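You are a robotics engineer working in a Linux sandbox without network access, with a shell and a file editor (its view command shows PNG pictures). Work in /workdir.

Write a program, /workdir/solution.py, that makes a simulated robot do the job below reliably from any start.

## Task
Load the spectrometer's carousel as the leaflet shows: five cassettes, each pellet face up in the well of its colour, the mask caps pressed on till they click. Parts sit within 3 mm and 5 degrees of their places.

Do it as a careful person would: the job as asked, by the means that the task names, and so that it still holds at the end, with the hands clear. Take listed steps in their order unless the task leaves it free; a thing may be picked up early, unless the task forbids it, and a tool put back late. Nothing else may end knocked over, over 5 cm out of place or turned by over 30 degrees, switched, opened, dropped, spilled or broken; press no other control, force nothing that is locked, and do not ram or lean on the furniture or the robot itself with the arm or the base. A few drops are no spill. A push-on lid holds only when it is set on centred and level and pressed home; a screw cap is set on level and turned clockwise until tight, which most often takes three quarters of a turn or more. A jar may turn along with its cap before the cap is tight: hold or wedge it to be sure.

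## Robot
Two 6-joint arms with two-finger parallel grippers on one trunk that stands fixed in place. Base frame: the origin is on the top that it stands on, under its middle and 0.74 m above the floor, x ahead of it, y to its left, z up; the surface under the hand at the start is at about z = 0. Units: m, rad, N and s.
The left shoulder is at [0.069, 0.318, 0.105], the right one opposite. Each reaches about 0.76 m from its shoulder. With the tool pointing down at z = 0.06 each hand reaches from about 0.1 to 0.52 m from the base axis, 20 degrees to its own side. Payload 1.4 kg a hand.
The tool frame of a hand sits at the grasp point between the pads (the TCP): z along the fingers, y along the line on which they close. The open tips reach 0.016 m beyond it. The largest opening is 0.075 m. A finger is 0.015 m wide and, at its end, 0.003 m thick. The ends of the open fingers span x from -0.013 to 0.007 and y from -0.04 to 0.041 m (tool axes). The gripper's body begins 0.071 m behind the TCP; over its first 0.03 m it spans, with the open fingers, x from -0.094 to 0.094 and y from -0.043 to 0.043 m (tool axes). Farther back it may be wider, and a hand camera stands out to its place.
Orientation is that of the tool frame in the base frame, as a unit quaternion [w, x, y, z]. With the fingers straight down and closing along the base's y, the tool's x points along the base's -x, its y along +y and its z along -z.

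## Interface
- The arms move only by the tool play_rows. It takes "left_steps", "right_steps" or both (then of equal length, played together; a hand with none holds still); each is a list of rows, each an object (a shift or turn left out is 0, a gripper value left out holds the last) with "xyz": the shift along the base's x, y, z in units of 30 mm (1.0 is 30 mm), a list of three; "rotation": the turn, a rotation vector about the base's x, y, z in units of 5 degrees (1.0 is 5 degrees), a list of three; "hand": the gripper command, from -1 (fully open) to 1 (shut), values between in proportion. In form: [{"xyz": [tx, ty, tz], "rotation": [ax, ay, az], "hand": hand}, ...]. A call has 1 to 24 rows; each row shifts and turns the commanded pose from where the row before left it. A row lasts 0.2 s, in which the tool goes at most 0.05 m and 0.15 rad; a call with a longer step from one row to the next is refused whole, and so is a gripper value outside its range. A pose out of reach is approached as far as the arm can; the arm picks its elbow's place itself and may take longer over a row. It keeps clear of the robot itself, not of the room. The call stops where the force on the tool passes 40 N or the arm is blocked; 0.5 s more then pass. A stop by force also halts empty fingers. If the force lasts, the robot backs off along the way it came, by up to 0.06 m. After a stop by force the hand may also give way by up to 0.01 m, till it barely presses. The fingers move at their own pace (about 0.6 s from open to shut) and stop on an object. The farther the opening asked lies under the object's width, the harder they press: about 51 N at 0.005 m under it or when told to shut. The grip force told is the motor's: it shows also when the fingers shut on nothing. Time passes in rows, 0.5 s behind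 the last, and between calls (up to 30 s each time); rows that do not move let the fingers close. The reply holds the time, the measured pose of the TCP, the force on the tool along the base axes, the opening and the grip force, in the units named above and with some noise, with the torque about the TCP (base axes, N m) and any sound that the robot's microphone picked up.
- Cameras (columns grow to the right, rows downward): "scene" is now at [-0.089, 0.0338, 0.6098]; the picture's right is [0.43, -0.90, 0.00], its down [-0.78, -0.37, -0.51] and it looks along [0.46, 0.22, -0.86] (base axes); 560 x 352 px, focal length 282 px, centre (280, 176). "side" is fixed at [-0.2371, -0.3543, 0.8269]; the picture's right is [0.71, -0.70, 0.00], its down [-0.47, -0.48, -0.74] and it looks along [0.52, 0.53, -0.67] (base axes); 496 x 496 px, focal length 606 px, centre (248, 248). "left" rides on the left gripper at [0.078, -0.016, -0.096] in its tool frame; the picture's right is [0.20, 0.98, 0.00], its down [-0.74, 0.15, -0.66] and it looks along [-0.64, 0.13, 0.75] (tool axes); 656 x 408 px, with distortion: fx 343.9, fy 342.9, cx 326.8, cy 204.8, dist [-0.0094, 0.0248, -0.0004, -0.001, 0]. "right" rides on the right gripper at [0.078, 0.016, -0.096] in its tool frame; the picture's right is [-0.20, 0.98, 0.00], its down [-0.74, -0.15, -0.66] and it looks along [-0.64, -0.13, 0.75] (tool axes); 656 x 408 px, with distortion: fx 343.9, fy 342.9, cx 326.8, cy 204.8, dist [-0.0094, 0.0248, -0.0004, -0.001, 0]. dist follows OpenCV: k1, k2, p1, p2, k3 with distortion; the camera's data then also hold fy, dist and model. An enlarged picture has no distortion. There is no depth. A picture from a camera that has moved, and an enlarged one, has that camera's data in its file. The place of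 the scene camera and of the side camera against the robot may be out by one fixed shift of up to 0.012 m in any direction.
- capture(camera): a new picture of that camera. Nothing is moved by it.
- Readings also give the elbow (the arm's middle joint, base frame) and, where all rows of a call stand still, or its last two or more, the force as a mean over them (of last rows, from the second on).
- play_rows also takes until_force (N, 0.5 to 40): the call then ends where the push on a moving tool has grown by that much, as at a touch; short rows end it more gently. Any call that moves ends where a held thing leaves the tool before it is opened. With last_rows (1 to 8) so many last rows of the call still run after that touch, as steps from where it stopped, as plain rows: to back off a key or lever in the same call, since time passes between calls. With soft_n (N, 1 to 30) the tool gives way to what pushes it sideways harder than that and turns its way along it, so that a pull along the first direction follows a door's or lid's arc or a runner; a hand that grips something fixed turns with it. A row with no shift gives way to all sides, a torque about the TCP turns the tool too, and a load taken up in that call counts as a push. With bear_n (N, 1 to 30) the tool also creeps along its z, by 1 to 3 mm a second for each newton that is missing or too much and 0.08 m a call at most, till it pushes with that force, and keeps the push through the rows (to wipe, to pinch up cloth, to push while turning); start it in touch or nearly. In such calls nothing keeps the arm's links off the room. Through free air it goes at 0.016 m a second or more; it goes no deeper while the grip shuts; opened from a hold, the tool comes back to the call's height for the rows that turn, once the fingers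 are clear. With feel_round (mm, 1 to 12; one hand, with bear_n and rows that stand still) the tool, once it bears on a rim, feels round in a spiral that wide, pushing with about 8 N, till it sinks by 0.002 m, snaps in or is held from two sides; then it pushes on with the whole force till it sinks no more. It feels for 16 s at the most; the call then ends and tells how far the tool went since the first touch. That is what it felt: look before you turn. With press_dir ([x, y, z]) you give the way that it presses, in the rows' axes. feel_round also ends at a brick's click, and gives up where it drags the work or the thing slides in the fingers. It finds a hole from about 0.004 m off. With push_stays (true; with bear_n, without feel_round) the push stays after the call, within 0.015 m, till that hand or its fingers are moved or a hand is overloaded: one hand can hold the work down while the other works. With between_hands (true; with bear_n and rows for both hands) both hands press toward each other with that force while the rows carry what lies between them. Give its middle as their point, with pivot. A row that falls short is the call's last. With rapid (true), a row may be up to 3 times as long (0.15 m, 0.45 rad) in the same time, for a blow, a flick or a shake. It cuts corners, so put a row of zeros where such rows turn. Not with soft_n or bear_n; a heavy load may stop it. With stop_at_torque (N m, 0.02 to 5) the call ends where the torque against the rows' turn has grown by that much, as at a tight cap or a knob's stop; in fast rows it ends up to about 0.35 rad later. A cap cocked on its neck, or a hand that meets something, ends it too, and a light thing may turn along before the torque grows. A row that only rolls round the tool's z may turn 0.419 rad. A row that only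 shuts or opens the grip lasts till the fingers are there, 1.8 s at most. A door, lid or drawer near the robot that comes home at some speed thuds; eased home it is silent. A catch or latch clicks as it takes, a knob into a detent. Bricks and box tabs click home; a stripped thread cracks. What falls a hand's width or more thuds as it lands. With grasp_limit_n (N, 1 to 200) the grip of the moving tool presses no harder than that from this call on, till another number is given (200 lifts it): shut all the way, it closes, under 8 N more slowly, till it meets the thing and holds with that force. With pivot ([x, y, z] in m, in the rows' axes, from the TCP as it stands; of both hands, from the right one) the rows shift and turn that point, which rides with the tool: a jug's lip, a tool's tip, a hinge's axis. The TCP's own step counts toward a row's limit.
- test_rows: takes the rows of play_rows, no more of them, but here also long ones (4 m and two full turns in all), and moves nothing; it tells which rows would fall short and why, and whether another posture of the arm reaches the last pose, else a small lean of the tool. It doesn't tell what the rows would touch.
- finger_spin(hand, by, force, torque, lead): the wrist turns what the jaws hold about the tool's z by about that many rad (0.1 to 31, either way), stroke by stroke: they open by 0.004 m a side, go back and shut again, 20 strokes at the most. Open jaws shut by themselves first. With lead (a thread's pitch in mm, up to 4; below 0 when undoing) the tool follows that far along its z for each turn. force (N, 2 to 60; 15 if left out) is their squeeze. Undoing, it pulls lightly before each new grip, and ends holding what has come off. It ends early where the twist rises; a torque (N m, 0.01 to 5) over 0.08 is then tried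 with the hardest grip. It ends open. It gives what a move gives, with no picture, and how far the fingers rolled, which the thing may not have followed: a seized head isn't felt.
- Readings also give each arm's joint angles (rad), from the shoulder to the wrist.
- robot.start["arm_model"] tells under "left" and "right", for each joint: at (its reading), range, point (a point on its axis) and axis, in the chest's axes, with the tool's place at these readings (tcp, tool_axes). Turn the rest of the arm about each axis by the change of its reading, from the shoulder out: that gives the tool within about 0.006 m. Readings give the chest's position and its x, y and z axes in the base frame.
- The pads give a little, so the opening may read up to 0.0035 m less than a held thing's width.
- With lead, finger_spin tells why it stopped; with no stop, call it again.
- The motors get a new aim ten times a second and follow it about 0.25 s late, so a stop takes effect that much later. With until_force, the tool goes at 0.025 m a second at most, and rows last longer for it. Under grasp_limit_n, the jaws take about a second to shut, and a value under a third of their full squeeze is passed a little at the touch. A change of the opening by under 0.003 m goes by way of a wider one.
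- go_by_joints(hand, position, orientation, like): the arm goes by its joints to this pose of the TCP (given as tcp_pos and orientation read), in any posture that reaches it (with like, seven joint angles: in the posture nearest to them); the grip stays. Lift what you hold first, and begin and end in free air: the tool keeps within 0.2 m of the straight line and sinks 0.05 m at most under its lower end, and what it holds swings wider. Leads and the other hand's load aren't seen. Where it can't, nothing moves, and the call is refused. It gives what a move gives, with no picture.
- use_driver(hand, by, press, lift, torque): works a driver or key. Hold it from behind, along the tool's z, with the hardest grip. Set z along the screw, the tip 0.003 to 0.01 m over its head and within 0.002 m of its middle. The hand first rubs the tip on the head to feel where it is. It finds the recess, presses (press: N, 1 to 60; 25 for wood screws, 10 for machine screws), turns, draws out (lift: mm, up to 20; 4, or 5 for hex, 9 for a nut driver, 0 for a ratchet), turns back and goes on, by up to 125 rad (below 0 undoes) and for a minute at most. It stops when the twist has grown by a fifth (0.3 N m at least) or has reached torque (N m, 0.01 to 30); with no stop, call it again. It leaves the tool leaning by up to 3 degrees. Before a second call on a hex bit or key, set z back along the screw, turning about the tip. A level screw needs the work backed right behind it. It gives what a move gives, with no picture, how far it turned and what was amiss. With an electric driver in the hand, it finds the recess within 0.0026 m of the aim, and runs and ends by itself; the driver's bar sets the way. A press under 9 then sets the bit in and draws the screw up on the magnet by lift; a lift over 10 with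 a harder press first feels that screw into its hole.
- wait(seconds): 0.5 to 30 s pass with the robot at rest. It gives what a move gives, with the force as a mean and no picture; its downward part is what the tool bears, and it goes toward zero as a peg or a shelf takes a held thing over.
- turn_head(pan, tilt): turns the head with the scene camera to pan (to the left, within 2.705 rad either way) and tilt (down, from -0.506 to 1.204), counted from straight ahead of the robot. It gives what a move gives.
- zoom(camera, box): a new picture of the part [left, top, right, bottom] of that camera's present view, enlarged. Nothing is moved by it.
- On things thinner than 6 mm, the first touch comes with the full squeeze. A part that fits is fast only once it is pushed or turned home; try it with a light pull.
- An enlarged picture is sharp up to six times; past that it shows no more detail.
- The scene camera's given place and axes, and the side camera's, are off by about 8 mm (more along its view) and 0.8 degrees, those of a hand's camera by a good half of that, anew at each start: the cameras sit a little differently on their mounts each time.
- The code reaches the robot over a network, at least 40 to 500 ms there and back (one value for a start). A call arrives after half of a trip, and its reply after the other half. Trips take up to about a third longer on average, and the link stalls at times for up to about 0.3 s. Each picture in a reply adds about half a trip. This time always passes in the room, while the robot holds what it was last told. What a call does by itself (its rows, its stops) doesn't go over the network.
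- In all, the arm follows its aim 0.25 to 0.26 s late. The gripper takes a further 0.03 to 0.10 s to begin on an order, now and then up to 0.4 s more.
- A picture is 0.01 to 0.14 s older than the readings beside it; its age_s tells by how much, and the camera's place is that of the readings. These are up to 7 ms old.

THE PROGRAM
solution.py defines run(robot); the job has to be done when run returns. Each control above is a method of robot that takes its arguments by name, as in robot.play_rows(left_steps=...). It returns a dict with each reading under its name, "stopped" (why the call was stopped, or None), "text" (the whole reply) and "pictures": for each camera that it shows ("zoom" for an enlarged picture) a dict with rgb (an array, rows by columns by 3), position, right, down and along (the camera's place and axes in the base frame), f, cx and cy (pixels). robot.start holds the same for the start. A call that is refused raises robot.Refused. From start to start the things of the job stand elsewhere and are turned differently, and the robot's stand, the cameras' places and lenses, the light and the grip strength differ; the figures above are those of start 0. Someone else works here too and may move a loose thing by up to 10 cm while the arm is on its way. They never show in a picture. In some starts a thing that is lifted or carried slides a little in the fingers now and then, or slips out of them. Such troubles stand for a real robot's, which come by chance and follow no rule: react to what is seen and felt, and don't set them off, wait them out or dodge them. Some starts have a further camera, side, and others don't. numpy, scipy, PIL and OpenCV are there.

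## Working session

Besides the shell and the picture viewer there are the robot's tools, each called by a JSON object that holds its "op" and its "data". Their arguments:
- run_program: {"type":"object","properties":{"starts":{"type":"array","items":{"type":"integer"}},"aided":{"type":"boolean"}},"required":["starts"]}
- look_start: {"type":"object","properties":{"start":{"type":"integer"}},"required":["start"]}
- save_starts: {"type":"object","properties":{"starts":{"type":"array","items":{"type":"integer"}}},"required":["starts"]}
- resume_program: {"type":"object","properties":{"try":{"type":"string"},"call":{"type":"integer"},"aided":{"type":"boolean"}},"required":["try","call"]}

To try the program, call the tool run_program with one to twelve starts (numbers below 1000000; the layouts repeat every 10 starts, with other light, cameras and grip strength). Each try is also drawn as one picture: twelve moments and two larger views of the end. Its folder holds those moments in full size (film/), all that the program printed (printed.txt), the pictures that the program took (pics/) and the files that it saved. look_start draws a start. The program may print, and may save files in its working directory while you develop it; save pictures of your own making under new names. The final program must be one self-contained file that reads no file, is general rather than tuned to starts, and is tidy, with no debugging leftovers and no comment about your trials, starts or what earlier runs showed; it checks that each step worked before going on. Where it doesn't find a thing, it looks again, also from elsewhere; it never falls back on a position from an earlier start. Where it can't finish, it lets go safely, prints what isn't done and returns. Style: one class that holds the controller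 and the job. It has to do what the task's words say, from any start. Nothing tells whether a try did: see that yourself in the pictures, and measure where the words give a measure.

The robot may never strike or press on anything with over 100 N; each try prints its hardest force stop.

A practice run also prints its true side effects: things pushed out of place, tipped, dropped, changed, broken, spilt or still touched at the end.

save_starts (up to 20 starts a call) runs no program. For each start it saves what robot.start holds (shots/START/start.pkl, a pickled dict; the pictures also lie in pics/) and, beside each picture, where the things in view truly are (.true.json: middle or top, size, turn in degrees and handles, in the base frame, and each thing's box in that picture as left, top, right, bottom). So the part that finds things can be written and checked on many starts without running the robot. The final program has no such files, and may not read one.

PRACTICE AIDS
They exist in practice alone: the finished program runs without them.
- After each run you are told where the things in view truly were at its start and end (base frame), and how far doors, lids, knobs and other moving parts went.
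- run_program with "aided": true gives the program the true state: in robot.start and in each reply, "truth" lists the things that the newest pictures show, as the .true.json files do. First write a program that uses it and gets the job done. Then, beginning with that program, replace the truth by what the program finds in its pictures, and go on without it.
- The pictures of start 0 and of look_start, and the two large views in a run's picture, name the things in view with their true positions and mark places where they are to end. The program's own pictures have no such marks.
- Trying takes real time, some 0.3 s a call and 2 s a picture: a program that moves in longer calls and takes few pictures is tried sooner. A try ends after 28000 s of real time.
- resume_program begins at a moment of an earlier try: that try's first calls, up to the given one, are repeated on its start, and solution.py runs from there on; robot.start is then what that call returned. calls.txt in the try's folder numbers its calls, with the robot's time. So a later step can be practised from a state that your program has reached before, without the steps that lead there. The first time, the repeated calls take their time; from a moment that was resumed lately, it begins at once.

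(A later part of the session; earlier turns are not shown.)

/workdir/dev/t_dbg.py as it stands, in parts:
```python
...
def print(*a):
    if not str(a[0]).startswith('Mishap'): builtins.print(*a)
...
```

```bash
cd /workdir/dev; cat src/g_skill.py
```

```text
    # ---------------------------------------------------------------- handling the parts

    def lookouts(self, stance, thing, floor):
        """Postures above a stance from which the hand's camera sees a thing, the best first."""
        arm, cylinders = stance.arm, self.obstacles()
        above = self.ascent(arm, stance.joints, floor)[-1]
        place, axes = self.pose(arm, above)
        aside = unit(np.cross(UP, axes[:, 2] - axes[:, 0]))
        shifts = np.array([ahead * np.cross(aside, UP) + side * aside + up * UP for up in (0, 0.04)
                           for ahead in (0, -0.03, 0.03, -0.06, 0.06) for side in (0, -0.035, 0.035)])
        postures = self.solve(arm, place + shifts, np.tile(axes, (len(shifts), 1, 1)))
        opening = self.reading[arm + "_opening"] if self.held[arm] else stance.opening
        costs = self.risks(arm, postures, opening, cylinders) + 25 * norm(shifts)
        others = [self.cylinder(other) for other in self.things if other is not thing]
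        for k in np.flatnonzero(np.isfinite(costs)):
            view = self.preview(arm, postures[k])
            self.cover_fingers(view, opening)
            points, _, _, shown = self.outline(view, thing.kind, self.foot(thing), thing.axis)
            shown &= ~self.shadowed(view, points, self.screens(view) + others)
            costs[k] += 20 * max(0, 0.7 - shown.mean()) ** 2 + 2 * (1 - shown.mean()) - 3 * unit(view.eye - self.top(thing))[2]
            if self.gaps(arm, np.linspace(postures[k], above, 4), opening, cylinders)[0].min() < 0.003:
                costs[k] = np.inf
        found = []
        while len(found) < 3 and np.isfinite(costs.min()):
            found.append(postures[costs.argmin()])
            costs[norm(shifts - shifts[costs.argmin()]) < 0.045] = np.inf
        return found or [above]

    def hover(self, stance, thing, floor=CRUISE, discover=()):
        """Goes above a stance and looks for a thing, from up to three sides; returns the last view."""
        arm, expected = stance.arm, self.foot(thing)
        for lookout in self.lookouts(stance, thing, floor):
            self.travel(arm, lookout, stance.opening, [stance.joints])
            self.check_hold(arm)
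            view = self.look(arm, discover, focus=expected)
            if thing in view.seen or thing not in self.things or thing.perched:
                break
        return view

    def lower(self, arm, goal, height):
        """Goes over a posture, then straight down to a height above it."""
        start = max(height, self.pose(arm)[0][2] - self.pose(arm, goal)[0][2])
        heights = height + (start - height) * np.linspace(1, 0, 4 + int((start - height) / 0.008)) ** 1.5
        path = self.uncramped(arm, self.raised(arm, goal, heights[::-1]))[::-1]
        self.follow(arm, [*self.eased([self.joints(arm), path[0]]), *path[1:]])

    def reconsider(self, view, part):
        """Tries the other places and ways in which a part could rest, if it has fallen or fits poorly."""
        fit, screens, ground = part.fit, part.fit.screens, self.ground(part)
        within = 0.02 * view.focal[0] / norm(fit.top - view.eye)
        for axes in ([UP], LYING) if fit.quality < 0.85 else ():
            for other in self.search(view, part.kind, axes, ground, within=within, screens=screens, most=3):
                fallen = part.fallen or abs(other.axis @ part.axis) < 0.5
                other = self.refit(view, other, screens, fallen)
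                if other and other.quality > max(fit.quality, part.fit.quality) + 0.12:
                    fit, part.fallen = other, fallen
        moved, fit = fit is not part.fit, part.fallen and self.refit(view, fit, screens) or fit
        axis = resting(fit.axis)
        if moved or axis @ part.axis < 0.5:
            ground[:2] = (fit.foot + fit.top)[:2] / 2
            self.set_down(part, self.foot_over(part.kind, ground, axis), 0.01, axis)
            self.correct(view, self.top(part), fit.top, fit.spread, part.slot)
        part.fallen &= abs(axis[2]) < 0.5

    def sight(self, plan):
        """Hovers over the part of a plan and finds it afresh; returns how far its place was off."""
        part = plan.hold.part
        expected, axis = self.ground(part), part.axis
        view = self.hover(plan, part, max(CRUISE, self.cylinder(part)[4] + 0.019), ORDER)
        if part.perched:
            return np.zeros(3)
        if part not in view.seen:
            self.lose(part)
            self.discover(view, part.kind)
            raise RuntimeError(f"a {part.kind} isn't where it was")
        self.reconsider(view, part)
        if part.axis @ axis < 0.99:
            raise RuntimeError(f"a {part.kind} lies otherwise than it seemed")
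        return self.ground(part) - expected

    def pick(self, grasp):
        arm, hold, part = grasp.arm, grasp.hold, grasp.hold.part
        self.sight(grasp)
        form, ground, axes = KINDS[part.kind], self.ground(part), self.pose(arm, grasp.joints)[1]
        middle, point = self.foot(part) + form.height / 2 * part.axis, hold.foot + form.height / 2 * hold.axis
        goal, cylinders = self.solve(arm, middle - axes @ point, axes), self.around(part)
        if self.risks(arm, goal[None], grasp.opening, cylinders)[0] > grasp.cost + 3:
            raise RuntimeError(f"a {part.kind} needs another grasp")
        height = self.headroom(arm, goal, self.cylinder(part)[4] + 0.004)
        self.lower(arm, goal, height)
        place, axes = self.pose(arm, self.raised(arm, goal, height)[0])
        self.settle(arm, point, place + axes @ point, 0.2 * (grasp.opening - 2 * form.radius))
        self.lower(arm, goal, 0)
        self.settle(arm, point, middle, (0.0016, 0.0016, 0.001))
        place, axes = self.pose(arm)
        if abs(place + axes @ point - middle)[2] > 0.003 + 0.001 * part.failures:
            raise RuntimeError(f"the hand doesn't come to rest at a {part.kind}")
        if abs(self.grip(arm, 0) + 0.0013 - 2 * form.radius) > 0.003:
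            self.grip(arm, grasp.opening)
            self.spread[part.slot, part.slot] += np.eye(2) * 0.01 ** 2
            raise RuntimeError(f"the fingers missed a {part.kind}")
        place, axes = self.pose(arm)
        axis = unit(part.axis @ axes * (1, 0, 1))
        self.held[arm] = held_as(part, (middle - place) @ axes * (1, 0, 1) - form.height / 2 * axis, axis, hold.aside)
        self.forget(part)
        away = sum((unit(ground - (x, y, ground[2])) for x, y, radius, low, top in cylinders
                    if np.hypot(*(ground[:2] - (x, y))) < radius + form.radius + 0.003
                    and low < 0.03 and top > ground[2] + 0.005), np.zeros(3))
        beside = self.solve(arm, place + 0.005 * unit(away) + 0.0005 * UP, axes)
        if away.any() and np.isfinite(beside).all():
            self.follow(arm, np.linspace(self.joints(arm), beside, 3)[1:])
        self.rise(arm, max(0.09, ground[2] + 0.02) if self.on_carousel(ground) else CRUISE)
        self.check_hold(arm)

    def check_hold(self, arm):
        if self.held[arm] and self.reading[arm + "_opening"] < 0.008:
            raise RuntimeError(f"a {self.held[arm].part.kind} slipped out of the fingers")

    def drag(self, plan):
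        arm, part = plan.arm, plan.hold.part
        shift = self.sight(plan)
        place, axes = self.pose(arm, plan.joints)
        path = self.solve(arm, place + shift + np.linspace(0, 1, 9)[:, None] * plan.stroke, np.tile(axes, (9, 1, 1)))
        if not np.isfinite(path).all():
            raise RuntimeError(f"a {part.kind} needs another stroke")
        self.lower(arm, path[0], 0.01)
        place, axes = self.pose(arm, self.raised(arm, path[0], 0.01)[0])
        self.settle(arm, PAD, place + axes @ PAD, 0.002)
        self.set_down(part, self.foot(part) + 0.7 * plan.stroke, 0.012, part.axis)
        self.tumbled.add(part.kind)
        self.follow(arm, [*self.raised(arm, path[0], [0.006, 0.003]), *path], push=-plan.force * UP)
        self.rise(arm)

    def measure_hold(self, view):
        """Finds in a picture how the part lies in the fingers."""
        arm = view.camera
        hold, (place, axes) = self.held[arm], self.pose(arm)
        form, (foot, axis) = KINDS[hold.part.kind], self.held_pose(arm)
        for slide, least in ((0.0, 0.6), (0.005, 0.75), (0.009, 0.75), (0.0, 0.5)):
            fit = self.fit(view, hold.part.kind, foot - slide * axis, axis, lean=0.06)
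            if fit and fit.quality > least:
                break
        else:
            raise RuntimeError(f"the {hold.part.kind} in the fingers isn't recognised")
        miss = fit.top - foot - form.height * axis
        slid = norm(np.cross(miss, unit(fit.top - view.eye))) > 0.0022
        top = fit.top - fit.spread @ np.linalg.solve(np.eye(3) * (0.004 if slid else 0.0008) ** 2 + fit.spread, miss)
        axis = unit(fit.axis @ axes * (1, 0, 1))
        self.held[arm] = held_as(hold.part, (top - place) @ axes - form.height * axis, axis)

    def release(self, stance, foot, spread, floor=CRUISE, axis=UP):
        """Opens the fingers round a part that comes to rest at a place and lifts the hand off it."""
        arm, part = stance.arm, stance.hold.part
        self.send(arm, [self.joints(arm)])
        self.grip(arm, stance.opening)
        self.held[arm] = None
        self.set_down(part, foot, spread, axis)
        self.rise(arm, floor)

    def set_aside(self, arm):
        stance = self.plan_aside(arm)
        if not stance:
            raise RuntimeError("there is no free place on the table")
        self.shunned.append((arm, stance.joints))
        self.travel(arm, self.ascent(arm, stance.joints)[-1], onward=[stance.joints])
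        self.check_hold(arm)
        self.look(arm, ORDER, focus=stance.spot)
        if self.gaps(arm, stance.joints[None], stance.opening, self.obstacles())[0] < 0.0005:
            raise RuntimeError("a place on the table is no longer free")
        self.lower(arm, stance.joints, 0.002)
        self.follow(arm, [stance.joints], push=-0.5 * UP)
        self.check_hold(arm)
        part = stance.hold.part
        ground = np.r_[self.cylinder(part, self.held_pose(arm))[:2], 0]
        self.release(stance, self.foot_over(part.kind, ground, stance.axis), 0.004 + 0.015 * stance.fall, axis=stance.axis)
        self.shunned.pop()
        self.look(arm)

    def insert(self, arm, well):
        part = self.held[arm].part
        form, stance = KINDS[part.kind], self.placing(self.held[arm], well)
        below = (well.stack or [well])[-1]
        floor = max(self.top(below)[2] + 0.024, CRUISE)
        view = self.hover(stance, below, floor)
        self.measure_hold(view)
        if below not in view.seen and (part.failures < 2 or below not in self.things):
            raise RuntimeError(f"the {below.kind} of the {well.colour} well isn't seen")
        hold = self.held[arm]
        stance = self.placing(hold, well)
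        if not stance:
            raise RuntimeError(f"the {part.kind} lies awkwardly in the fingers")
        seat = np.r_[self.foot(below if part.kind != "cap" else well.stack[0])[:2], form.seat]
        aim = seat + (0, 0.0015, -0.0015)[part.failures % 3] * unit((view.eye - seat) * (1, 1, 0)) * part.jammed
        axes = self.pose(arm, stance.joints)[1]
        goal = self.solve(arm, aim - axes @ hold.foot, axes)
        self.snapped = False
        for entry in form.entries:
            self.enter(arm, goal, aim, entry - form.seat)
        self.seat(arm, goal, aim)
        part.well = well
        well.stack.append(part)
        floor = max(floor, form.seat + form.height + 0.012)
        self.release(stance, seat, 0.004, floor)
        sits = self.sits_right(stance, well, floor)
        if not sits and not self.snapped:
            self.unseat(part)
            raise RuntimeError(f"the {part.kind} in the {well.colour} well doesn't sit right")
        part.confirmed = sits and self.snapped

    def enter(self, arm, goal, seat, height):
        """Aims the held part at a guide whose mouth is at a height above its seat, and starts it in."""
        point, reach = self.held[arm].foot, self.polar(arm, seat)[1] - 0.02
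        mouth = self.raised(arm, goal, height - 0.001)[0]
        self.lower(arm, mouth - 0.005 / reach * SHOULDER, 0)
        ahead = self.settle(arm, point, seat + (height - 0.001) * UP, 0.0005, ahead=0.005 / reach)
        ahead += min(0.004, height - 0.001) / reach
        self.follow(arm, self.joints(arm) + np.linspace(0.25, 1, 4)[:, None] * ahead * SHOULDER)

    def seat(self, arm, goal, seat):
        """Lowers the held part onto its seat; a cap is pressed, and eased in between, until it clicks."""
        def height():
            return self.held_pose(arm)[0][2] - seat[2]

        part, kind = self.held[arm].part, self.held[arm].part.kind
        if height() > 0.003:
            self.follow(arm, self.raised(arm, goal, np.linspace(height(), 0, 2 + int(height() / 0.004))[1:]))
        slack = max(0.004, 0.4 * (KINDS[kind].entries[-1] - seat[2]))
        for force in (4, 10, 16, 24, 0, 12, 24, 0) if kind == "cap" else (1, 3):
            try:
                self.follow(arm, [self.joints(arm)], push=-force * UP)
            except RuntimeError:
                if not self.snapped or height() > slack:
                    raise
            if (self.snapped and force != 4) if kind == "cap" else height() < slack:
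                break
        self.check_hold(arm)
        if not self.snapped and (height() >= slack or kind == "cap" and not part.jammed):
            part.jammed = True
            raise RuntimeError(f"the {kind} didn't go home")

    def sits_right(self, stance, well, floor):
        """Looks whether the part that was put in last sits centred and level."""
        part = well.stack[-1]
        seat = self.foot(well.stack[1] if part.kind == "pellet" else well)
        view = self.look(stance.arm)
        if part not in view.seen:
            view = self.hover(stance, part, floor)
        if part not in view.seen:
            return False
        fit = self.fit(view, part.kind, part.fit.foot, part.fit.axis, view.screens, lean=0.2) or part.fit
        return norm((self.foot(part) - seat)[:2]) < 0.0028 and norm(fit.axis[:2]) < (0.06 if part.kind == "pellet" else 0.15)
```

```bash
cd /workdir/dev; cat src/e_motion.py; sed -n 455,500p ../runs/047_start113/calls.txt | cut -c1-260
```

```text
    # ---------------------------------------------------------------- moving

    @staticmethod
    def steps_between(path):
        """The tool's shifts and turns from each posture to the next."""
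        places, axes = forward(np.asarray(path))
        turns = Rotation.from_matrix(axes[1:] @ axes[:-1].transpose(0, 2, 1)).as_rotvec()
        return np.diff(places[:, -1], axis=0), turns

    def rows_for(self, path):
        return [{"xyz": (shift / 0.03).tolist(), "rotation": (np.degrees(rotation) / 5).tolist()}
                for shift, rotation in zip(*self.steps_between(path))]

    def send(self, arm, commands, opening=None):
        """Plays a path of joint commands; raises RuntimeError where the arm doesn't get through."""
        path = [self.command[arm]]
        for command in commands:
            shifts, turns = self.steps_between(np.linspace(path[-1], command, 9))
            count = 1 + int(8 * max(norm(shifts).max() / 0.044, norm(turns).max() / 0.135))
            path += list(np.linspace(path[-1], command, count + 1)[1:])
        rows = self.rows_for(path)
        if opening is not None:
            rows[0]["hand"] = float(1 - 2 * min(opening, WIDEST) / WIDEST)
        for start in range(0, len(rows), 24):
            self.reading = self.robot.play_rows(**{arm + "_steps": rows[start:start + 24]})
            self.snapped |= "snap" in self.reading["text"] or "click" in self.reading["text"]
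            trouble = self.reading["stopped"] or ("out of reach" in self.reading["text"] and "it fell short")
            if trouble:
                self.take_up(arm)
                raise RuntimeError(f"the {arm} arm stopped: {trouble}")
        self.command[arm] = path[-1]

    def take_up(self, arm):
        """Makes the commanded pose known: the present one, or one a little above it."""
        self.command[arm] = self.joints(arm)
        for lift in (0.0, 0.03, 0.1):
            joints = np.clip(self.joints(arm) - lift * SHOULDER, LOWER, UPPER)
            places, axes = forward(joints)
            sign = -SIDE[arm]
            like = [sign * joints[0], joints[1], 0.0, *joints[2:4], sign * joints[4] + np.pi / 2, sign * joints[5]]
            try:
                self.reading = self.robot.go_by_joints(
                    hand=arm, position=(FOOT[arm] + places[-1]).tolist(), like=[float(angle) for angle in like],
                    orientation=np.roll(Rotation.from_matrix(axes).as_quat(), 1).tolist())
            except self.robot.Refused:
                continue
            self.reading, self.command[arm] = self.robot.wait(seconds=0.5), joints
            break

    def follow(self, arm, path, push=None, learn=False):
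        """Takes the joints along a path, leading each by its friction, and leaves them unloaded.

        With push, a force at the fingertips is kept up on the way. With learn, the friction is
        corrected by what each joint falls short.
        """
        joints, way, commands = self.joints(arm), np.zeros(6, int), []
        far, rest = abs(path[-1] - joints).max() > 0.03, self.command[arm] if push is None else joints
        for goal in path:
            moving = abs(goal - joints) > 0.0012
            way, joints = np.where(moving, np.sign(goal - joints), way).astype(int), np.where(moving, goal, joints)
            lag = LAG + LAG_PER_LOAD * abs(weight(joints)) + self.extra_lag[arm][way, range(6)]
            load = 0 if push is None else push @ self.jacobian(arm, joints, PAD) / STIFFNESS
            rest = np.where(way != 0, joints, rest)
            commands.append(rest + way * lag + load)
        self.send(arm, commands + commands[-1:] * (1 + far) + [rest + load])
        if learn:
            short = np.clip(way * (joints - self.joints(arm)), -0.008, 0.008)
            self.extra_lag[arm][way, range(6)] = np.clip(self.extra_lag[arm][way, range(6)] + 0.5 * short,
                                                         -0.6 * LAG, 0.02)

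    def grip(self, arm, opening):
        self.send(arm, [self.command[arm]], opening)
        return self.reading[arm + "_opening"]

    def hindrance(self, arm, path):
        """What the robot says where it would be in its own way on a path; None where it wouldn't."""
        picked = [path[k] for k in np.unique(np.linspace(0, len(path) - 1, 24).astype(int))]
        reply = self.robot.test_rows(**{arm + "_steps": self.rows_for([self.command[arm], *picked])})
        return reply["text"] if "hand would fall short" in reply["text"] else None

    def eased(self, corners):
        """Postures along a path with corners, a row apart, spaced for a gentle start and end."""
        fine = np.vstack([np.linspace(start, end, 16) for start, end in zip(corners, corners[1:])])
        shifts, turns = self.steps_between(fine)
        rows = np.r_[0, np.cumsum(np.maximum(norm(shifts) / 0.036, norm(turns) / 0.105) + 1e-9)]
        counts = np.arange(1, int(rows[-1]) + 4)
        times = np.cumsum(np.minimum(1, np.minimum(counts / 2, counts[::-1] / 3)))
        return np.array([np.interp(times / times[-1] * rows[-1], rows, joint) for joint in fine.T]).T

    def raised(self, arm, joints, heights):
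        """Postures with the tool higher by these heights: straight up, or else by the shoulder alone."""
        place, axes = self.pose(arm, joints)
        reach, heights = self.polar(arm, place)[1], np.reshape(heights, (-1, 1))
        straight = self.solve(arm, place + heights * UP, np.tile(axes, (len(heights), 1, 1)))
        if reach < 0.5 and np.isfinite(straight).all():
            return straight
        return joints - SHOULDER * heights / max(reach - 0.02, 0.1)

    def headroom(self, arm, joints, floor=CRUISE):
        """How far the hand, with what it holds, has to rise to be above a height."""
        centres, radii = self.body(arm, joints)
        return floor - (centres[:-5, 2] - radii[:-5]).min()

    def uncramped(self, arm, path):
        """The beginning of a path, as far as the robot's own parts leave room for it."""
        room = self.room(arm, path, self.reading[arm + "_opening"])
        return path[np.minimum.accumulate(room) > min(0.008, room[0] - 0.004)]

    def ascent(self, arm, joints, floor=CRUISE):
        """Postures that lift the hand over a height, and higher on a stretched arm, which wavers."""
        height = max(0.0, self.headroom(arm, joints, floor + np.interp(joints[2], (0.6, 1.0), (0.025, 0))))
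        return self.uncramped(arm, self.raised(arm, joints, np.r_[0, min(0.003, height), np.linspace(0, height, 6)[1:]]))

    def rise(self, arm, floor=CRUISE):
        path = self.ascent(arm, self.joints(arm), floor)
        if abs(path[-1] - path[0]).max() > 0.005:
            self.follow(arm, path[1:])

    def settle(self, arm, point, target, tolerance, ahead=0.0):
        """Brings a point of the tool to a target with the shoulder and the wrist.

        The tolerance is one length, or one for each of the base's axes. With ahead, only the wrist
        moves: it aims so that lowering the shoulder by about that angle will bring the point there.
        Returns the angle that is then left.
        """
        for leniency in (1, 1, 1, 1, 1.3, 1.6, 2, 2.5, 3, np.inf):
            joints = self.joints(arm) + ahead * SHOULDER
            place, axes = self.pose(arm, joints)
            jacobian, step = self.jacobian(arm, joints, point)[:, (1, 3, 4)], np.zeros(6)
            step[[1, 3, 4]] = np.linalg.solve(jacobian.T @ jacobian + 0.04 ** 2 * np.eye(3),
                                              jacobian.T @ (target - place - axes @ point))
            if ahead:
                ahead, step[1] = ahead + step[1], 0
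            if norm(jacobian @ step[[1, 3, 4]] / tolerance) < leniency:
                return ahead
            self.follow(arm, [self.joints(arm) + step], learn=True)
455 725.2 s play_rows
456 726.4 s play_rows
457 727.6 s play_rows
458 728.8 s play_rows
459 730.6 s play_rows
460 731.9 s play_rows
461 732.7 s play_rows
462 733.7 s play_rows
463 736.1 s play_rows
464 736.2 s capture
465 737.4 s test_rows
466 742.8 s play_rows
467 743.6 s go_by_joints
468 744.8 s wait
469 744.9 s capture
470 748.8 s play_rows
471 750.0 s play_rows
472 751.2 s play_rows
473 753.9 s play_rows
474 755.2 s play_rows
475 756.4 s play_rows
476 757.2 s go_by_joints
477 758.4 s wait
478 760.8 s play_rows
479 761.7 s test_rows
480 764.3 s play_rows
481 765.1 s go_by_joints
482 766.2 s wait
483 766.4 s capture
484 770.5 s play_rows
485 773.1 s play_rows
486 774.3 s play_rows
487 775.5 s play_rows
488 777.1 s play_rows
489 778.3 s play_rows
490 779.5 s play_rows
491 780.8 s play_rows
492 782.0 s play_rows
493 783.0 s play_rows
494 785.5 s play_rows
495 786.1 s test_rows
496 791.3 s play_rows
497 792.1 s go_by_joints
498 793.3 s wait
499 793.4 s capture
500 796.0 s play_rows
```

```bash
cd /workdir/dev; cat src/f_plan.py; cat rec.sh ends.py ends2.py tv.py
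```

```text
    # ---------------------------------------------------------------- planning

    @staticmethod
    def clearance(centres, radii, cylinders):
        """For each posture, the least distance between its balls and some upright cylinders."""
        cylinders = np.array(cylinders)
        near = (cylinders[:, :2] + cylinders[:, 2:3] > centres[..., :2].min((0, 1)) - 0.1).all(1)
        near &= (cylinders[:, :2] - cylinders[:, 2:3] < centres[..., :2].max((0, 1)) + 0.1).all(1)
        x, y, radius, foot, top = np.float32(cylinders[near]).T
        east, north, high = np.float32(np.moveaxis(centres, -1, 0)[..., None])
        apart = np.maximum(np.hypot(east - x, north - y) - radius, np.maximum(foot - high, high - top))
        return (apart.min(-1, initial=1) - radii - 0.003 * (radii > 0)).min(-1)

    @staticmethod
    def room(arm, joints, opening):
        """For each posture, how far the arm keeps from the robot's own parts, as the robot's guard reckons it."""
        balls = GUARDED + np.outer(np.arange(len(GUARDED)) < 2, (0, opening / 2, 0, 0))
        balls = np.vstack([balls, balls * (1, -1, 1, 1), (0.082, -0.018 * SIDE[arm], -0.117, 0.024)])
        places, axes = forward(joints)
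        places = places + FOOT[arm]
        hand = places[:, -1:] + balls[:, :3] @ np.swapaxes(axes, -1, -2)
        centres = np.hstack([hand, places[:, 4:5], np.linspace(places[:, 2], places[:, 1], 5, axis=1)])
        radii = np.r_[balls[:, 3], 0.042, 0.048, [0.033] * 4]
        gaps = [from_rod(centres, start, end) - radii - radius for start, end, radius in OWN_PARTS]
        return np.hstack([*gaps, from_rod(hand, places[:, :1], places[:, 1:2]) - balls[:, 3] - 0.037]).min(1)

    def gaps(self, arm, joints, opening, cylinders, laden=True):
        """For each posture: the gap to known things, to ground never seen bare, and the lowest height.

        What stands unknown on the table is taken to taper upward; beyond its edges there may be walls.
        """
        centres, radii = self.body(arm, joints, opening, laden)
        centres, radii = centres[:, :-2], radii[:-2]
        room = self.room(arm, joints, opening) - self.guard_margin
        known = np.minimum(self.clearance(centres, radii, cylinders), room / 2)
        cells = self.cell(centres)
        unknown = (np.minimum(centres[..., 2] / 6 - self.inland[cells], -0.01 - self.off_table[cells]) - radii).min(-1)
        return known, unknown, (centres[..., 2] - radii - 0.003 * (radii > 0)).min(-1)

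    def risks(self, arm, joints, opening, cylinders):
        """What speaks against each of some postures at a part; infinite where one can't be taken."""
        costs, valid = np.full(len(joints), np.inf), joints[:, 2] >= self.least_elbow
        if valid.any():
            joints = joints[valid]
            known, unknown, lowest = self.gaps(arm, joints, opening, cylinders, laden=False)
            cost = 5 * np.exp(-known / 0.004) + 40 * np.clip(0.02 - unknown, 0, 0.1)
            cost += np.exp(-np.minimum(joints - LOWER, UPPER - joints) / 0.1).sum(-1)
            cost += 30 * np.maximum(0, 1 - joints[:, 2]) ** 2
            for other, shunned in self.shunned:
                cost += 5 * (other == arm) * np.exp(-(norm(joints - shunned) / 0.3) ** 2)
            costs[valid] = np.where((known > 0.0005) & (lowest > 0.001), cost, np.inf)
        return costs

    @staticmethod
    def hold_at(part, lean, tip=0.0, along=0.0, higher=0.0):
        """Where a part's foot and axis lie in the frame of a tool that grips it at a lean.

        The part is tipped from upright by an angle, toward the heading of the tool. The grip may lie
        off the usual place, by a share of its height along it or by some length higher.
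        """
        form, up, axis = KINDS[part.kind], attitude(0, lean).T @ UP, attitude(0, lean + tip).T @ UP
        across = np.interp(lean, (-0.6, 0.35, 1.0), (-0.007, -0.003, 0.002))
        corner = min((x - across) * up[0] for x in (-0.01, 0.005))
        depth = form.height / 2 - form.hold if abs(np.cos(tip)) > 0.95 else 0.005
        middle = np.array([across, 0, PAD[2]]) + (depth + corner - higher) * up
        return held_as(part, middle - (0.5 + along) * form.height * axis, axis)

    def stance(self, arm, hold, ground, cylinders, tip=0.0, headings=HEADINGS):
        """The best posture and opening for a hand whose part rests over a point at a tip, or None."""
        form, found = KINDS[hold.part.kind], []
        axes = attitude(self.polar(arm, ground)[0] + headings, hold.lean - tip)
        middle = ground + half_height(form, np.cos(tip)) * UP
        joints = self.solve(arm, middle - axes @ (hold.foot + form.height / 2 * hold.axis), axes)
        for margin, extra in ((0.007, 0), (0.0035, 1.5)):
            opening = 2 * (form.radius + margin)
            costs = self.risks(arm, joints, opening, cylinders) + 0.7 * headings ** 2 + extra
            if np.isfinite(costs.min()):
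                found.append(Record(arm=arm, hold=hold, opening=opening, cost=costs.min(), stroke=None,
                                    joints=joints[costs.argmin()], axis=axes[costs.argmin()] @ hold.axis))
        return cheapest(found)

    @staticmethod
    def landings(hold):
        """The tips at which a held part can be let go, the best first.

        Each tells how many quarter turns from upright the part will then come to rest.
        """
        form, found = KINDS[hold.part.kind], []
        brinks = np.pi / 2 + np.array([-1, 1]) * np.arctan2(form.height / 2, form.radius)
        for tip in (0.0, np.pi / 2, -np.pi / 2, np.pi, *wrapped(hold.lean - LEANS)):
            if LEANS[0] - 0.05 < wrapped(hold.lean - tip) < LEANS[-1] + 0.05 and abs(abs(tip) - brinks).min() > 0.24:
                turns = (abs(tip) > brinks).sum()
                fall = abs(abs(tip) - turns * np.pi / 2)
                found.append(Record(tip=tip, turns=turns, fall=fall, cost=12 * turns + 8 * fall))
        return sorted(found, key=lambda landing: landing.cost)

    def grasps(self, arm, part, ground, axis, cylinders, leans=LEANS):
        """The best stance at each lean for gripping a part that rests over a point, with its axis so."""
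        ways, found = [(np.pi * (axis[2] < 0), HEADINGS, 0)], []
        if norm(axis[:2]) > 0.15:
            ahead = np.arctan2(axis[1], axis[0]) - self.polar(arm, ground)[0]
            skews = np.array([0, -0.5, 0.5, -1, 1]) / norm(axis[:2])
            ways = [(sign * np.arccos(axis[2]), wrapped(ahead + np.pi * (sign < 0) + skew * skews), skew - 0.1)
                    for sign in (1, -1) for skew in (0.1, 0.3)[:1 + part.perched]]
        offsets = product((0, -0.25, 0.25), (0, 0.006)) if part.perched and abs(axis[2]) < 0.7 else [(0, 0)]
        for (tip, headings, skew), lean, (along, higher) in product(ways, leans, offsets):
            if grasp := self.stance(arm, self.hold_at(part, lean, tip, along, higher), ground, cylinders, tip, headings):
                grasp.cost += 3 * (lean - 0.33) ** 2 if axis[2] == 1 else self.landings(grasp.hold)[0].cost
                grasp.cost += 15 * skew + 10 * abs(along) + 500 * higher
                found.append(grasp)
        return found

    def nearest_arm(self, point):
        return min(SIDE, key=lambda arm: self.polar(arm, point)[1])

    def main_arm(self):
        return self.nearest_arm(self.carousel())

    def placing(self, hold, well):
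        foot = np.r_[self.foot(well)[:2], KINDS[hold.part.kind].seat]
        return self.stance(self.main_arm(), hold, foot, self.obstacles([well, hold.part, *well.stack]))

    def plan(self, part, well=None, spared=()):
        """The cheapest way to take up a part: for a well, for setting it aside, or failing that to drag it."""
        main, cylinders, upright = self.main_arm(), self.around(part, spared), part.axis[2] == 1
        placings = [self.placing(self.hold_at(part, lean), well) for lean in LEANS if well and upright]
        placings = {placing.hold.lean: placing.cost for placing in placings if placing}
        detour = 4 + min((cost + 3 * (lean - 0.33) ** 2 for lean, cost in placings.items()), default=0)
        plans = [grasp for arm in SIDE for grasp in self.grasps(arm, part, self.ground(part), part.axis, cylinders)]
        for grasp in plans:
            lean = grasp.hold.lean
            direct = placings.get(lean, np.inf) + 30 * max(0, lean - 0.55, 0.1 - lean)
            grasp.hold.aside = grasp.arm != main or direct > detour
            grasp.cost += detour + 2 * (grasp.arm != main) if grasp.hold.aside else direct
        if self.ground(part)[2] < 0.005 and all(grasp.cost > (25 if upright else 50) for grasp in plans):
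            plans += [self.plan_drag(arm, part, cylinders) for arm in SIDE]
        return cheapest(plans)

    def awkwardness(self, arm, points, easy):
        """How far points lie beyond an arm's easy reach, or too near to the robot and the carousel."""
        x, y, radius, foot, top = np.array(self.fixtures()).T[..., None]
        lacking = np.where(top > 0.04, 0.12, 0.03) + radius - np.hypot(points[:, 0] - x, points[:, 1] - y)
        return np.maximum(0, self.polar(arm, points)[1] - easy) + (lacking * (foot < 0.2)).max(0).clip(0)

    def plan_drag(self, arm, part, cylinders):
        """A stroke with the shut fingers on a part's top that draws it to a better place, or None.

        It holds best where the fingers reach past the far rim and bear on it with their sloping side.
        A part that rolls goes half as far as the fingers, so they begin well beyond it.
        """
        form, (*middle, girth, _, height) = KINDS[part.kind], self.cylinder(part)
        top, plans = np.array([*middle, height]), []
        bearing, reach = self.polar(arm, top)
        easy = 0.58 if abs(part.axis[2]) > 0.5 else 0.46
        length = 0.04 if reach < easy else np.clip(reach - easy - 0.02, 0.02, 0.04)
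        ways = -turn(2, bearing + np.radians(np.arange(0, 360, 20)))[..., 0]
        gains = (self.awkwardness(arm, top[None], easy) - self.awkwardness(arm, top + length * ways, easy)) / length
        x, y, radius, foot, _ = np.array(cylinders).T[..., None]
        headings = np.arange(-0.6, 0.61, 0.1) if reach > 0.58 else np.arange(-3, 3.1, 0.25)
        leans = np.arange(0.95, 1.41, 0.05) if reach > 0.58 else np.arange(0.3, 1.3, 0.15)
        axes = np.array([attitude(bearing + heading, lean, roll)
                         for heading, lean, roll in product(headings, leans, (-np.pi / 2, np.pi / 2))])
        for way, gain in zip(ways[gains > 0.6], gains[gains > 0.6]):
            lane = top + np.linspace(0.3, 1, 4)[:, None] * length * way
            if ((np.hypot(lane[:, 0] - x, lane[:, 1] - y) < radius + girth + 0.002) & (foot < 0.03)).any():
                continue
            wedged = (abs(np.arccos(-axes[:, 2, 2]) - 1.05) < 0.11) & (unit(axes[:, :2, 2]) @ way[:2] < -0.93)
            strokes = [(behind, form.drag, axes) for behind in (0.01, 0.005, 0.0, -0.005, -0.01)]
            if wedged.any() and abs(part.axis[2]) > 0.5:
                strokes.append((form.edges[0, 0, 0] + 0.007, 3.0, axes[wedged]))
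            if abs(part.axis[2]) < 0.5 and abs(part.axis @ way) < 0.7:
                flat = (-axes[:, 2, 2] < np.cos(0.9)) & (unit(axes[:, :2, 2]) @ way[:2] < -0.8)
                strokes += [(length / 2 + spare, 1.0, axes[flat]) for spare in (0.01, 0.005) if flat.any()]
            for behind, force, tools in strokes:
                tips = top - behind * way + np.outer((0, length), way)
                ends = [self.solve(arm, tip - tools @ PAD, tools) for tip in tips]
                costs = sum(self.risks(arm, joints, 0, cylinders) for joints in ends) / 2
                costs += 28 - 3 * gain - 300 * behind + 4 * (1 + tools[:, 2, 2]) + 25 * (part.axis[2] < 0.5)
                if np.isfinite(costs.min()):
                    plans.append(Record(arm=arm, hold=Record(part=part), opening=0, cost=costs.min(),
                                        joints=ends[0][costs.argmin()], stroke=length * way, force=force))
        return cheapest(plans)

    def plan_clearing(self, part, depth=2):
        """A plan for a neighbour that keeps the hand from a part, or None."""
        others = [thing for kind in ORDER for thing in self.loose(kind) if thing is not part]
        others = sorted(others, key=lambda thing: norm(self.foot(thing) - self.foot(part)))[:6]
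        others = [thing for thing in others if norm(self.foot(thing) - self.foot(part)) < 0.2]
        if not self.plan(part, spared=others):
            return None
        blockers = [thing for thing in others if self.plan(part, spared=[thing])] or others
        plan = cheapest(self.plan(thing) for thing in blockers)
        if not plan and depth > 1:
            plan = cheapest(self.plan_clearing(thing, depth - 1) for thing in blockers[:3])
        return plan

    def free_spots(self, arm):
        """Places on the table with room round them, each with what speaks against it, the best first."""
        room = CELL * cv2.distanceTransform(np.uint8(self.bare & ~self.taken()), cv2.DIST_L2, 5)
        costs = 40 * np.maximum(0, 0.075 - room) + 1.5 * norm(GROUND - self.pose(arm)[0])
        costs += 10 * np.maximum(0, abs(self.polar(self.main_arm(), GROUND)[1] - 0.38) - 0.12)
        costs += norm(GROUND - self.carousel())
        costs[(room < KINDS[self.held[arm].part.kind].radius + 0.008) | (self.polar(arm, GROUND)[1] > 0.7)] = np.inf
        spots = []
        while len(spots) < 60 and np.isfinite(costs.min()):
            spots.append((GROUND.reshape(-1, 3)[costs.argmin()], costs.min()))
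            costs[norm(GROUND - spots[-1][0]) < 0.04] = np.inf
        return spots

    def plan_landing(self, arm, landing, spot, cost):
        """A stance that lets the held part go at a spot where the main arm takes it easily, or None."""
        hold, cylinders = self.held[arm], self.obstacles()
        headings = np.radians([-100, -80, 80, 100]) if landing.turns == 1 else HEADINGS
        stance = any_plan(self.stance(arm, hold, spot + drop * UP, cylinders, landing.tip, headings)
                          for drop in (0, 0.006)[:1 + (landing.tip != 0)])
        if not stance:
            return None
        stance.axis = (UP, unit(stance.axis * (1, 1, 0)), -UP)[landing.turns]
        leans = LEANS if landing.turns else (0.2, 0.4)
        again = cheapest(self.grasps(self.main_arm(), hold.part, spot, stance.axis, cylinders, leans))
        if again:
            stance.cost, stance.spot, stance.fall = stance.cost + again.cost + cost, spot, landing.fall
        return again and stance

    def plan_aside(self, arm):
        """A stance that sets the held part on free table, as nearly upright as the hand can, or None."""
        spots = self.free_spots(arm)
        return any_plan(cheapest(islice(filter(None, (self.plan_landing(arm, landing, *spot) for spot in spots)), 8))
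                        for landing in self.landings(self.held[arm]))

    def way_out(self, arm, joints, opening):
        """A posture beside a cramped one, from which the arm folds most freely."""
        place, axes = self.pose(arm, joints)
        shifts = [far * way + up * UP for far, way, up in
                  product((0.05, 0.1), turn(2, np.arange(8) * np.pi / 4)[..., 0], (0.0, 0.04))]
        postures = self.solve(arm, place + shifts, np.tile(axes, (len(shifts), 1, 1)))

        def gap(posture):
            path = np.vstack([np.linspace(joints, posture, 6)[2:], np.linspace(posture, folded(posture), 12)])
            return min(0.01, self.gaps(arm, path, opening, self.obstacles())[0].min())

        return max([joints, *postures[np.isfinite(postures).all(-1)]], key=gap)

    def routes(self, arm, goal, opening):
        """Paths of postures to a goal that keep clear of the things, by way of higher or more folded ones."""
        cylinders, ends = self.obstacles(), [self.joints(arm), goal]
        for cramped in (False, True):
            start, end = (self.way_out(arm, joints, opening) if cramped else joints for joints in ends)
            options = [[], [np.r_[end[0], start[1:]]], [np.r_[start[0], end[1:]]]]
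            pairs = [[self.raised(arm, joints, height)[0] for joints in (start, end)] for height in (0.02, 0.04, 0.08)]
            pairs += [[folded(joints, share) for joints in (start, end)] for share in (0.3, 0.6, 1.0)]
            options += [option for pair in pairs for option in (pair[:1], pair[1:], pair)]
            plans = []
            for option in options:
                path = self.eased([ends[0], start, *option, end, goal])
                fine = np.vstack([*ends, path, (path[1:] + path[:-1]) / 2])
                known, unknown, lowest = self.gaps(arm, fine, opening, cylinders)
                if known.min() > min(0.003, *(known[:2] - 0.001)) and (abs(fine.clip(LOWER, UPPER) - fine) < 0.04).all():
                    cost = 0.1 * len(path) + 10 * np.exp(-known / 0.006).mean() + 10 * np.exp(-known.min() / 0.006)
                    cost += 200 * np.clip(0.02 - unknown, 0, 0.1).mean() + 100 * np.clip(0.02 - unknown, 0, 0.1).max()
                    plans.append(Record(path=path, cost=cost + 300 * max(0, CRUISE - 0.008 - lowest.min())))
            yield from (plan.path for plan in sorted(plans, key=lambda plan: plan.cost)[:3])

    def make_room(self, arm, postures):
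        """Folds the other arm and swings it to where it keeps clear of some postures of this one."""
        other = next(other for other in SIDE if other != arm)
        centres, radii = self.body(arm, np.array(postures))
        now = self.joints(other)

        def gap(joints):
            balls, sizes = self.body(other, joints)
            return (norm(centres[:, radii > 0, None] - balls[::3]) - radii[radii > 0, None] - sizes[::3]).min()

        if abs(now - FOLDED)[1:].max() > 0.1 or gap(now) < 0.05:
            swings = SIDE[other] * np.arange(-0.4, 2.3, 0.2)
            swing = max(swings, key=lambda swing: min(gap(FOLDED + swing * SWING), 0.09) - 0.005 * abs(swing - now[0]))
            self.travel(other, FOLDED + swing * SWING, alone=True)

    def travel(self, arm, goal, opening=None, onward=(), alone=False):
        """Takes an arm to a posture through free air, if it can also go onward from there; a held part stays held."""
        if opening is not None and not self.held[arm] and abs(opening - self.reading[arm + "_opening"]) > 0.002:
            self.grip(arm, opening)
        if abs(goal - self.joints(arm)).max() < 0.01:
            return None
        trouble = f"the {arm} arm has no free way"
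        for path in self.routes(arm, goal, self.reading[arm + "_opening"]):
            if not alone:
                self.make_room(arm, [*path, *onward])
            if not (trouble := self.hindrance(arm, [*path, *onward])):
                self.follow(arm, path)
                return self.take_up(arm)
        raise RuntimeError(trouble)
#!/bin/sh
# rec.sh run: mishaps of each start, runs of equal ones merged
cd /workdir/runs; for d in $1_*; do echo "== $d $(grep -c DRAG $d/trace.txt) drags $(grep -c '] ASIDE' $d/trace.txt) asides $(grep -c EXPLORE $d/trace.txt) explores $(tail -1 $d/trace.txt | cut -c1-70)"; grep -E 'RECOVER|!!|Error' $d/trace.txt | sed 's/RECOVER RuntimeError: //' | awk '{k=$0; sub(/^\[[^]]*\] */,"",k); k=substr(k,1,'${2:-130}'); if(k!=p){if(p!="")print "  " f, p, (n>1?"x" n:""); p=k; n=0; f=$1 $2} n++} END{if(p!="")print "  " f,p,(n>1?"x" n:"")}' | head -${3:-9}; done
"""ends.py NNN: the last hand picture before parking and the last film frame of each start"""
import sys,glob,cv2,json,numpy as np,os
T=[]
for d in sorted(glob.glob('/workdir/runs/%s_*'%sys.argv[1])):
    im=cv2.imread(sorted(glob.glob(d+'/film/*.png'))[-1]); hsv=cv2.cvtColor(im,cv2.COLOR_BGR2HSV)
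    m=np.uint8((hsv[...,0]>15)&(hsv[...,0]<30)&(hsv[...,1]>120)); sc=cv2.blur(np.float32(m),(61,61)); y,x=np.unravel_index(sc.argmax(),sc.shape)
    x=int(np.clip(x,75,im.shape[1]-75)); y=int(np.clip(y,60,im.shape[0]-60))
    t=cv2.resize(im[y-60:y+60,x-75:x+75],(390,312),interpolation=cv2.INTER_CUBIC); cv2.putText(t,d.split('start')[-1],(4,24),0,.8,(0,0,255),2); T.append(t)
while len(T)%4: T.append(0*T[0])
cv2.imwrite('/tmp/a.png',np.vstack([np.hstack(T[k:k+4]) for k in range(0,len(T),4)]))
"""ends2.py NNN: the carousel in the last moment and in the large end view of each film.png"""
import sys,glob,cv2,numpy as np
T=[]
for d in sorted(glob.glob('/workdir/runs/%s_*'%sys.argv[1])):
    F=cv2.imread(d+'/film.png'); im=F[400:600,960:1280]; hsv=cv2.cvtColor(im,cv2.COLOR_BGR2HSV)
    m=np.uint8((hsv[...,0]>15)&(hsv[...,0]<30)&(hsv[...,1]>120)); sc=cv2.blur(np.float32(m),(31,31)); y,x=np.unravel_index(sc.argmax(),sc.shape)
    x=int(np.clip(x,35,285)); y=int(np.clip(y,30,170))
    a=cv2.resize(im[y-30:y+30,x-35:x+35],(315,270),interpolation=cv2.INTER_CUBIC)
    b=cv2.resize(F[600:1000,:640][2*y-60:2*y+60,2*x-70:2*x+70],(315,270),interpolation=cv2.INTER_CUBIC)
    t=np.vstack([a,b]); cv2.putText(t,d.split('start')[-1],(4,24),0,.8,(0,0,255),2); T.append(t)
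while len(T)%5: T.append(0*T[0])
cv2.imwrite('/tmp/a.png',np.vstack([np.hstack(T[k:k+5]) for k in range(0,len(T),5)]))
"""tv.py run view... [-k kind] [-d]: replays views (numbered from 1 as in trace.txt)"""
from ld import *
a=sys.argv[1:]; kinds=a[a.index('-k')+1].split(',') if '-k' in a else []
start,E=logs(a[0]); ims=[]
for i in [int(x) for x in a[1:] if x.isdigit()]:
    L,v=restore(start,E[i-1]); things=list(L.things); L.observe(v,L.missing() or ORDER if '-d' in a else ()); F=[Record(kind=x.kind,foot=L.foot(x),top=L.top(x),axis=x.axis,quality=x.fit.quality) for x in v.seen]
    for x in things:
        if x.kind in kinds and x not in v.seen:
            pts,_,_,sh=L.outline(v,x.kind,L.foot(x),x.axis); scr=v.screens+[L.cylinder(o) for o in things if o is not x]; share=np.mean(sh&~L.shadowed(v,pts,scr))
            if sh.mean()>.1:
                f=L.fit(v,x.kind,L.foot(x),x.axis,scr); print(i,x.kind,x.colour,L.foot(x)*1e3,'shown %.2f share %.2f'%(sh.mean(),share),f and ('q %.2f'%f.quality,L.colour_of(v,f,scr,x.colour),(f.top-L.top(x))*1e3,'s %.1f'%L.correct(v,L.top(x),f.top,f.spread,x.slot,True)))
    if v.camera in SIDE and L.held[v.camera]:
        f=L.fit(v,L.held[v.camera].part.kind,*L.held_pose(v.camera),lean=.06); F+=[f] if f else []
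    im=draw(L,v,F); cv2.putText(im,str(i),(5,20),0,.7,(0,255,255),2); ims.append(im)
cv2.imwrite('/tmp/a.png',grid(ims,min(3,len(ims))))
```

```bash
cd /workdir; cat > dev/probe.py <<'EOF'
import numpy as np, pickle
def run(robot):
    s=robot.start
    print(s['text'][:900])
    for cam in ('left','right','scene'):
        r=robot.capture(camera=cam)
        if cam=='left': pickle.dump(r,open('left.pkl','wb'))
        if cam!='right':
            print(cam,[(t['name'][:18],np.round(np.array(t['centre'])*1e3,1).tolist(),t.get('tilt')) for t in r.get('truth') or []])
EOF
cp dev/probe.py solution.py; grep -n "" runs/047_start115/calls.txt | awk '{print $NF}' | uniq -c | tail -5; wc -l runs/047_*/calls.txt
```

```text
      1 wait
      1 test_rows
      1 play_rows
      1 go_by_joints
      1 wait
   657 runs/047_start110/calls.txt
   952 runs/047_start111/calls.txt
   868 runs/047_start112/calls.txt
   713 runs/047_start113/calls.txt
   814 runs/047_start114/calls.txt
   809 runs/047_start115/calls.txt
   916 runs/047_start116/calls.txt
   770 runs/047_start117/calls.txt
  1032 runs/047_start118/calls.txt
   775 runs/047_start119/calls.txt
  8306 total
```

{"op": "resume_program", "data": {"try": "047_start113", "call": 475, "aided": true}}

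```text
start 113: the program ran to its end; ended at 754 s after 3 calls; force stops 0; side effects: none; picture: runs/048_start113/film.png
truly, at the start (base frame, m): cassette body middle [0.194, 0.365, 0.016], turned -26.0 degrees; pellet support middle [0.441, 0.525, 0.02], turned -146.0 degrees; red ore pellet middle [0.422, -0.185, 0.006], turned 162.0 degrees; cassette body middle [0.448, 0.783, 0.016], turned -156.0 degrees; pellet support middle [0.161, 0.725, 0.02], turned 68.0 degrees; white ore pellet middle [0.218, -0.112, 0.006], turned 110.0 degrees; cassette body middle [0.135, 0.606, 0.016], turned 175.0 degrees; pellet support middle [0.223, 0.591, 0.02], turned 104.0 degrees; orange ore pellet middle [0.259, 0.141, 0.006], turned 3.0 degrees; cassette body middle [0.417, 0.676, 0.016], turned -33.0 degrees; pellet support middle [0.455, 0.345, 0.02], turned -125.0 degrees; black ore pellet middle [0.282, 0.038, 0.006], turned 122.0 degrees; cassette body middle [0.304, 0.731, 0.016], turned 36.0 degrees; pellet support middle [0.265, 0.518, 0.02], turned 138.0 degrees; green ore pellet middle [0.416, -0.116, 0.006], turned -11.0 degrees; mask cap middle [0.133, -0.086, 0.015], turned -51.0 degrees
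truly, at the end (base frame, m): cassette body middle [0.372, 0.342, 0.038], turned 0.0 degrees; pellet support middle [0.293, 0.235, 0.046], turned 156.0 degrees; red ore pellet middle [0.422, -0.185, 0.006], turned 162.0 degrees; cassette body middle [0.244, 0.3, 0.038], turned 172.0 degrees; pellet support middle [0.244, 0.299, 0.046], turned 7.0 degrees; white ore pellet middle [0.294, 0.235, 0.068], turned 154.0 degrees; cassette body middle [0.372, 0.259, 0.038], turned 100.0 degrees; pellet support middle [0.371, 0.342, 0.046], turned 50.0 degrees; orange ore pellet middle [0.369, 0.259, 0.069], turned 25.0 degrees; cassette body middle [0.293, 0.234, 0.038], turned -97.0 degrees; pellet support middle [0.293, 0.367, 0.046], turned -116.0 degrees; black ore pellet middle [0.371, 0.342, 0.068], turned -178.0 degrees; cassette body middle [0.293, 0.366, 0.038], turned -9.0 degrees; pellet support middle [0.372, 0.259, 0.046], turned 81.0 degrees; green ore pellet middle [0.293, 0.366, 0.068], turned 56.0 degrees; mask cap middle [0.133, -0.086, 0.015], turned -51.0 degrees
clock: 753.8
left_tcp_pos: [0.4111, -0.1883, 0.0296]
left_orientation: [0.28, 0.428, 0.845, -0.159]
left_ft_force: [-4.9, 6.3, -1.9]
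left_torque: [-0.12, -0.03, 0.02]
left_opening: 0.0451
left_finger_force: 0.1
left_joint angles: [0.939, 0.97, 0.0, 0.869, 0.648, 1.543, 0.012]
left_elbow: [0.1994, 0.1075, 0.254]
right_tcp_pos: [0.1123, -0.4114, 0.1635]
right_orientation: [0.106, 0.512, 0.849, -0.073]
right_ft_force: [-0.1, 0.7, -0.5]
right_torque: [-0.02, -0.01, 0.01]
right_opening: 0.075
right_finger_force: 0.0
right_joint angles: [-1.11, -0.616, 0.0, 2.077, 1.422, 1.581, -0.024]
right_elbow: [-0.0023, -0.1799, 0.3178]
left joints allow a turn about the tool's z of: [2.094, -2.094]
chest position: [0.0002, 0.0, 0.1052]
chest axes: [[1.0, 0.0, 0.0], [0.0, 1.0, 0.0], [0.0, 0.0, 1.0]]
head pan, tilt: [0.756, 0.948]
left [('cassette body', [372.0, 342.0, 38.0], 0), ('pellet support', [293.0, 235.0, 46.0], 0), ('red ore pellet', [422.0, -185.0, 6.0], 0), ('cassette body', [244.0, 300.0, 38.0], 0), ('pellet support', [244.0, 299.0, 46.0], 0), ('white ore pellet', [294.0, 235.0, 68.0], 0), ('cassette body', [372.0, 259.0, 38.0], 0), ('pellet support', [371.0, 342.0, 46.0], 0), ('orange ore pellet', [369.0, 259.0, 69.0], 7), ('cassette body', [293.0, 234.0, 38.0], 0), ('pellet support', [293.0, 367.0, 46.0], 0), ('black ore pellet', [371.0, 342.0, 68.0], 0), ('cassette body', [293.0, 366.0, 38.0], 0), ('pellet support', [372.0, 259.0, 46.0], 0), ('green ore pellet', [293.0, 366.0, 68.0], 0), ('mask cap', [133.0, -86.0, 15.0], 0)]
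scene [('cassette body', [372.0, 342.0, 38.0], 0), ('pellet support', [293.0, 235.0, 46.0], 0), ('red ore pellet', [422.0, -185.0, 6.0], 0), ('cassette body', [244.0, 300.0, 38.0], 0), ('pellet support', [244.0, 299.0, 46.0], 0), ('white ore pellet', [294.0, 235.0, 68.0], 0), ('cassette body', [372.0, 259.0, 38.0], 0), ('pellet support', [371.0, 342.0, 46.0], 0), ('orange ore pellet', [369.0, 259.0, 69.0], 7), ('cassette body', [293.0, 234.0, 38.0], 0), ('pellet support', [293.0, 367.0, 46.0], 0), ('black ore pellet', [371.0, 342.0, 68.0], 0), ('cassette body', [293.0, 366.0, 38.0], 0), ('pellet support', [372.0, 259.0, 46.0], 0), ('green ore pellet', [293.0, 366.0, 68.0], 0), ('mask cap', [133.0, -86.0, 15.0], 0)]
```

```bash
cd /workdir/runs/048_start113; ls . pics film; tail -12 calls.txt; diff <(head -475 calls.txt) <(head -475 ../047_start113/calls.txt) | head -10
```

```text
.:
calls.txt
film
film.png
left.pkl
pics
printed.txt
solution.py

film:
00_0s.png
01_41s.png
02_67s.png
03_106s.png
04_136s.png
05_194s.png
06_244s.png
07_345s.png
08_432s.png
09_598s.png
10_700s.png
11_754s.png

pics:
527_left.json
527_left.png
528_right.json
528_right.png
529_scene.json
529_scene.png
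467 740.9 s go_by_joints
468 742.0 s wait
469 742.1 s capture
470 746.1 s play_rows
471 747.3 s play_rows
472 748.5 s play_rows
473 751.3 s play_rows
474 752.6 s play_rows
475 753.8 s play_rows
476 753.9 s capture
477 754.1 s capture
478 754.3 s capture
7c7
< 7 10.7 s test_rows
---
> 7 10.8 s test_rows
9,475c9,475
< 9 15.6 s go_by_joints
< 10 16.6 s wait
< 11 16.9 s test_rows
< 12 21.0 s play_rows
< 13 21.8 s go_by_joints
```

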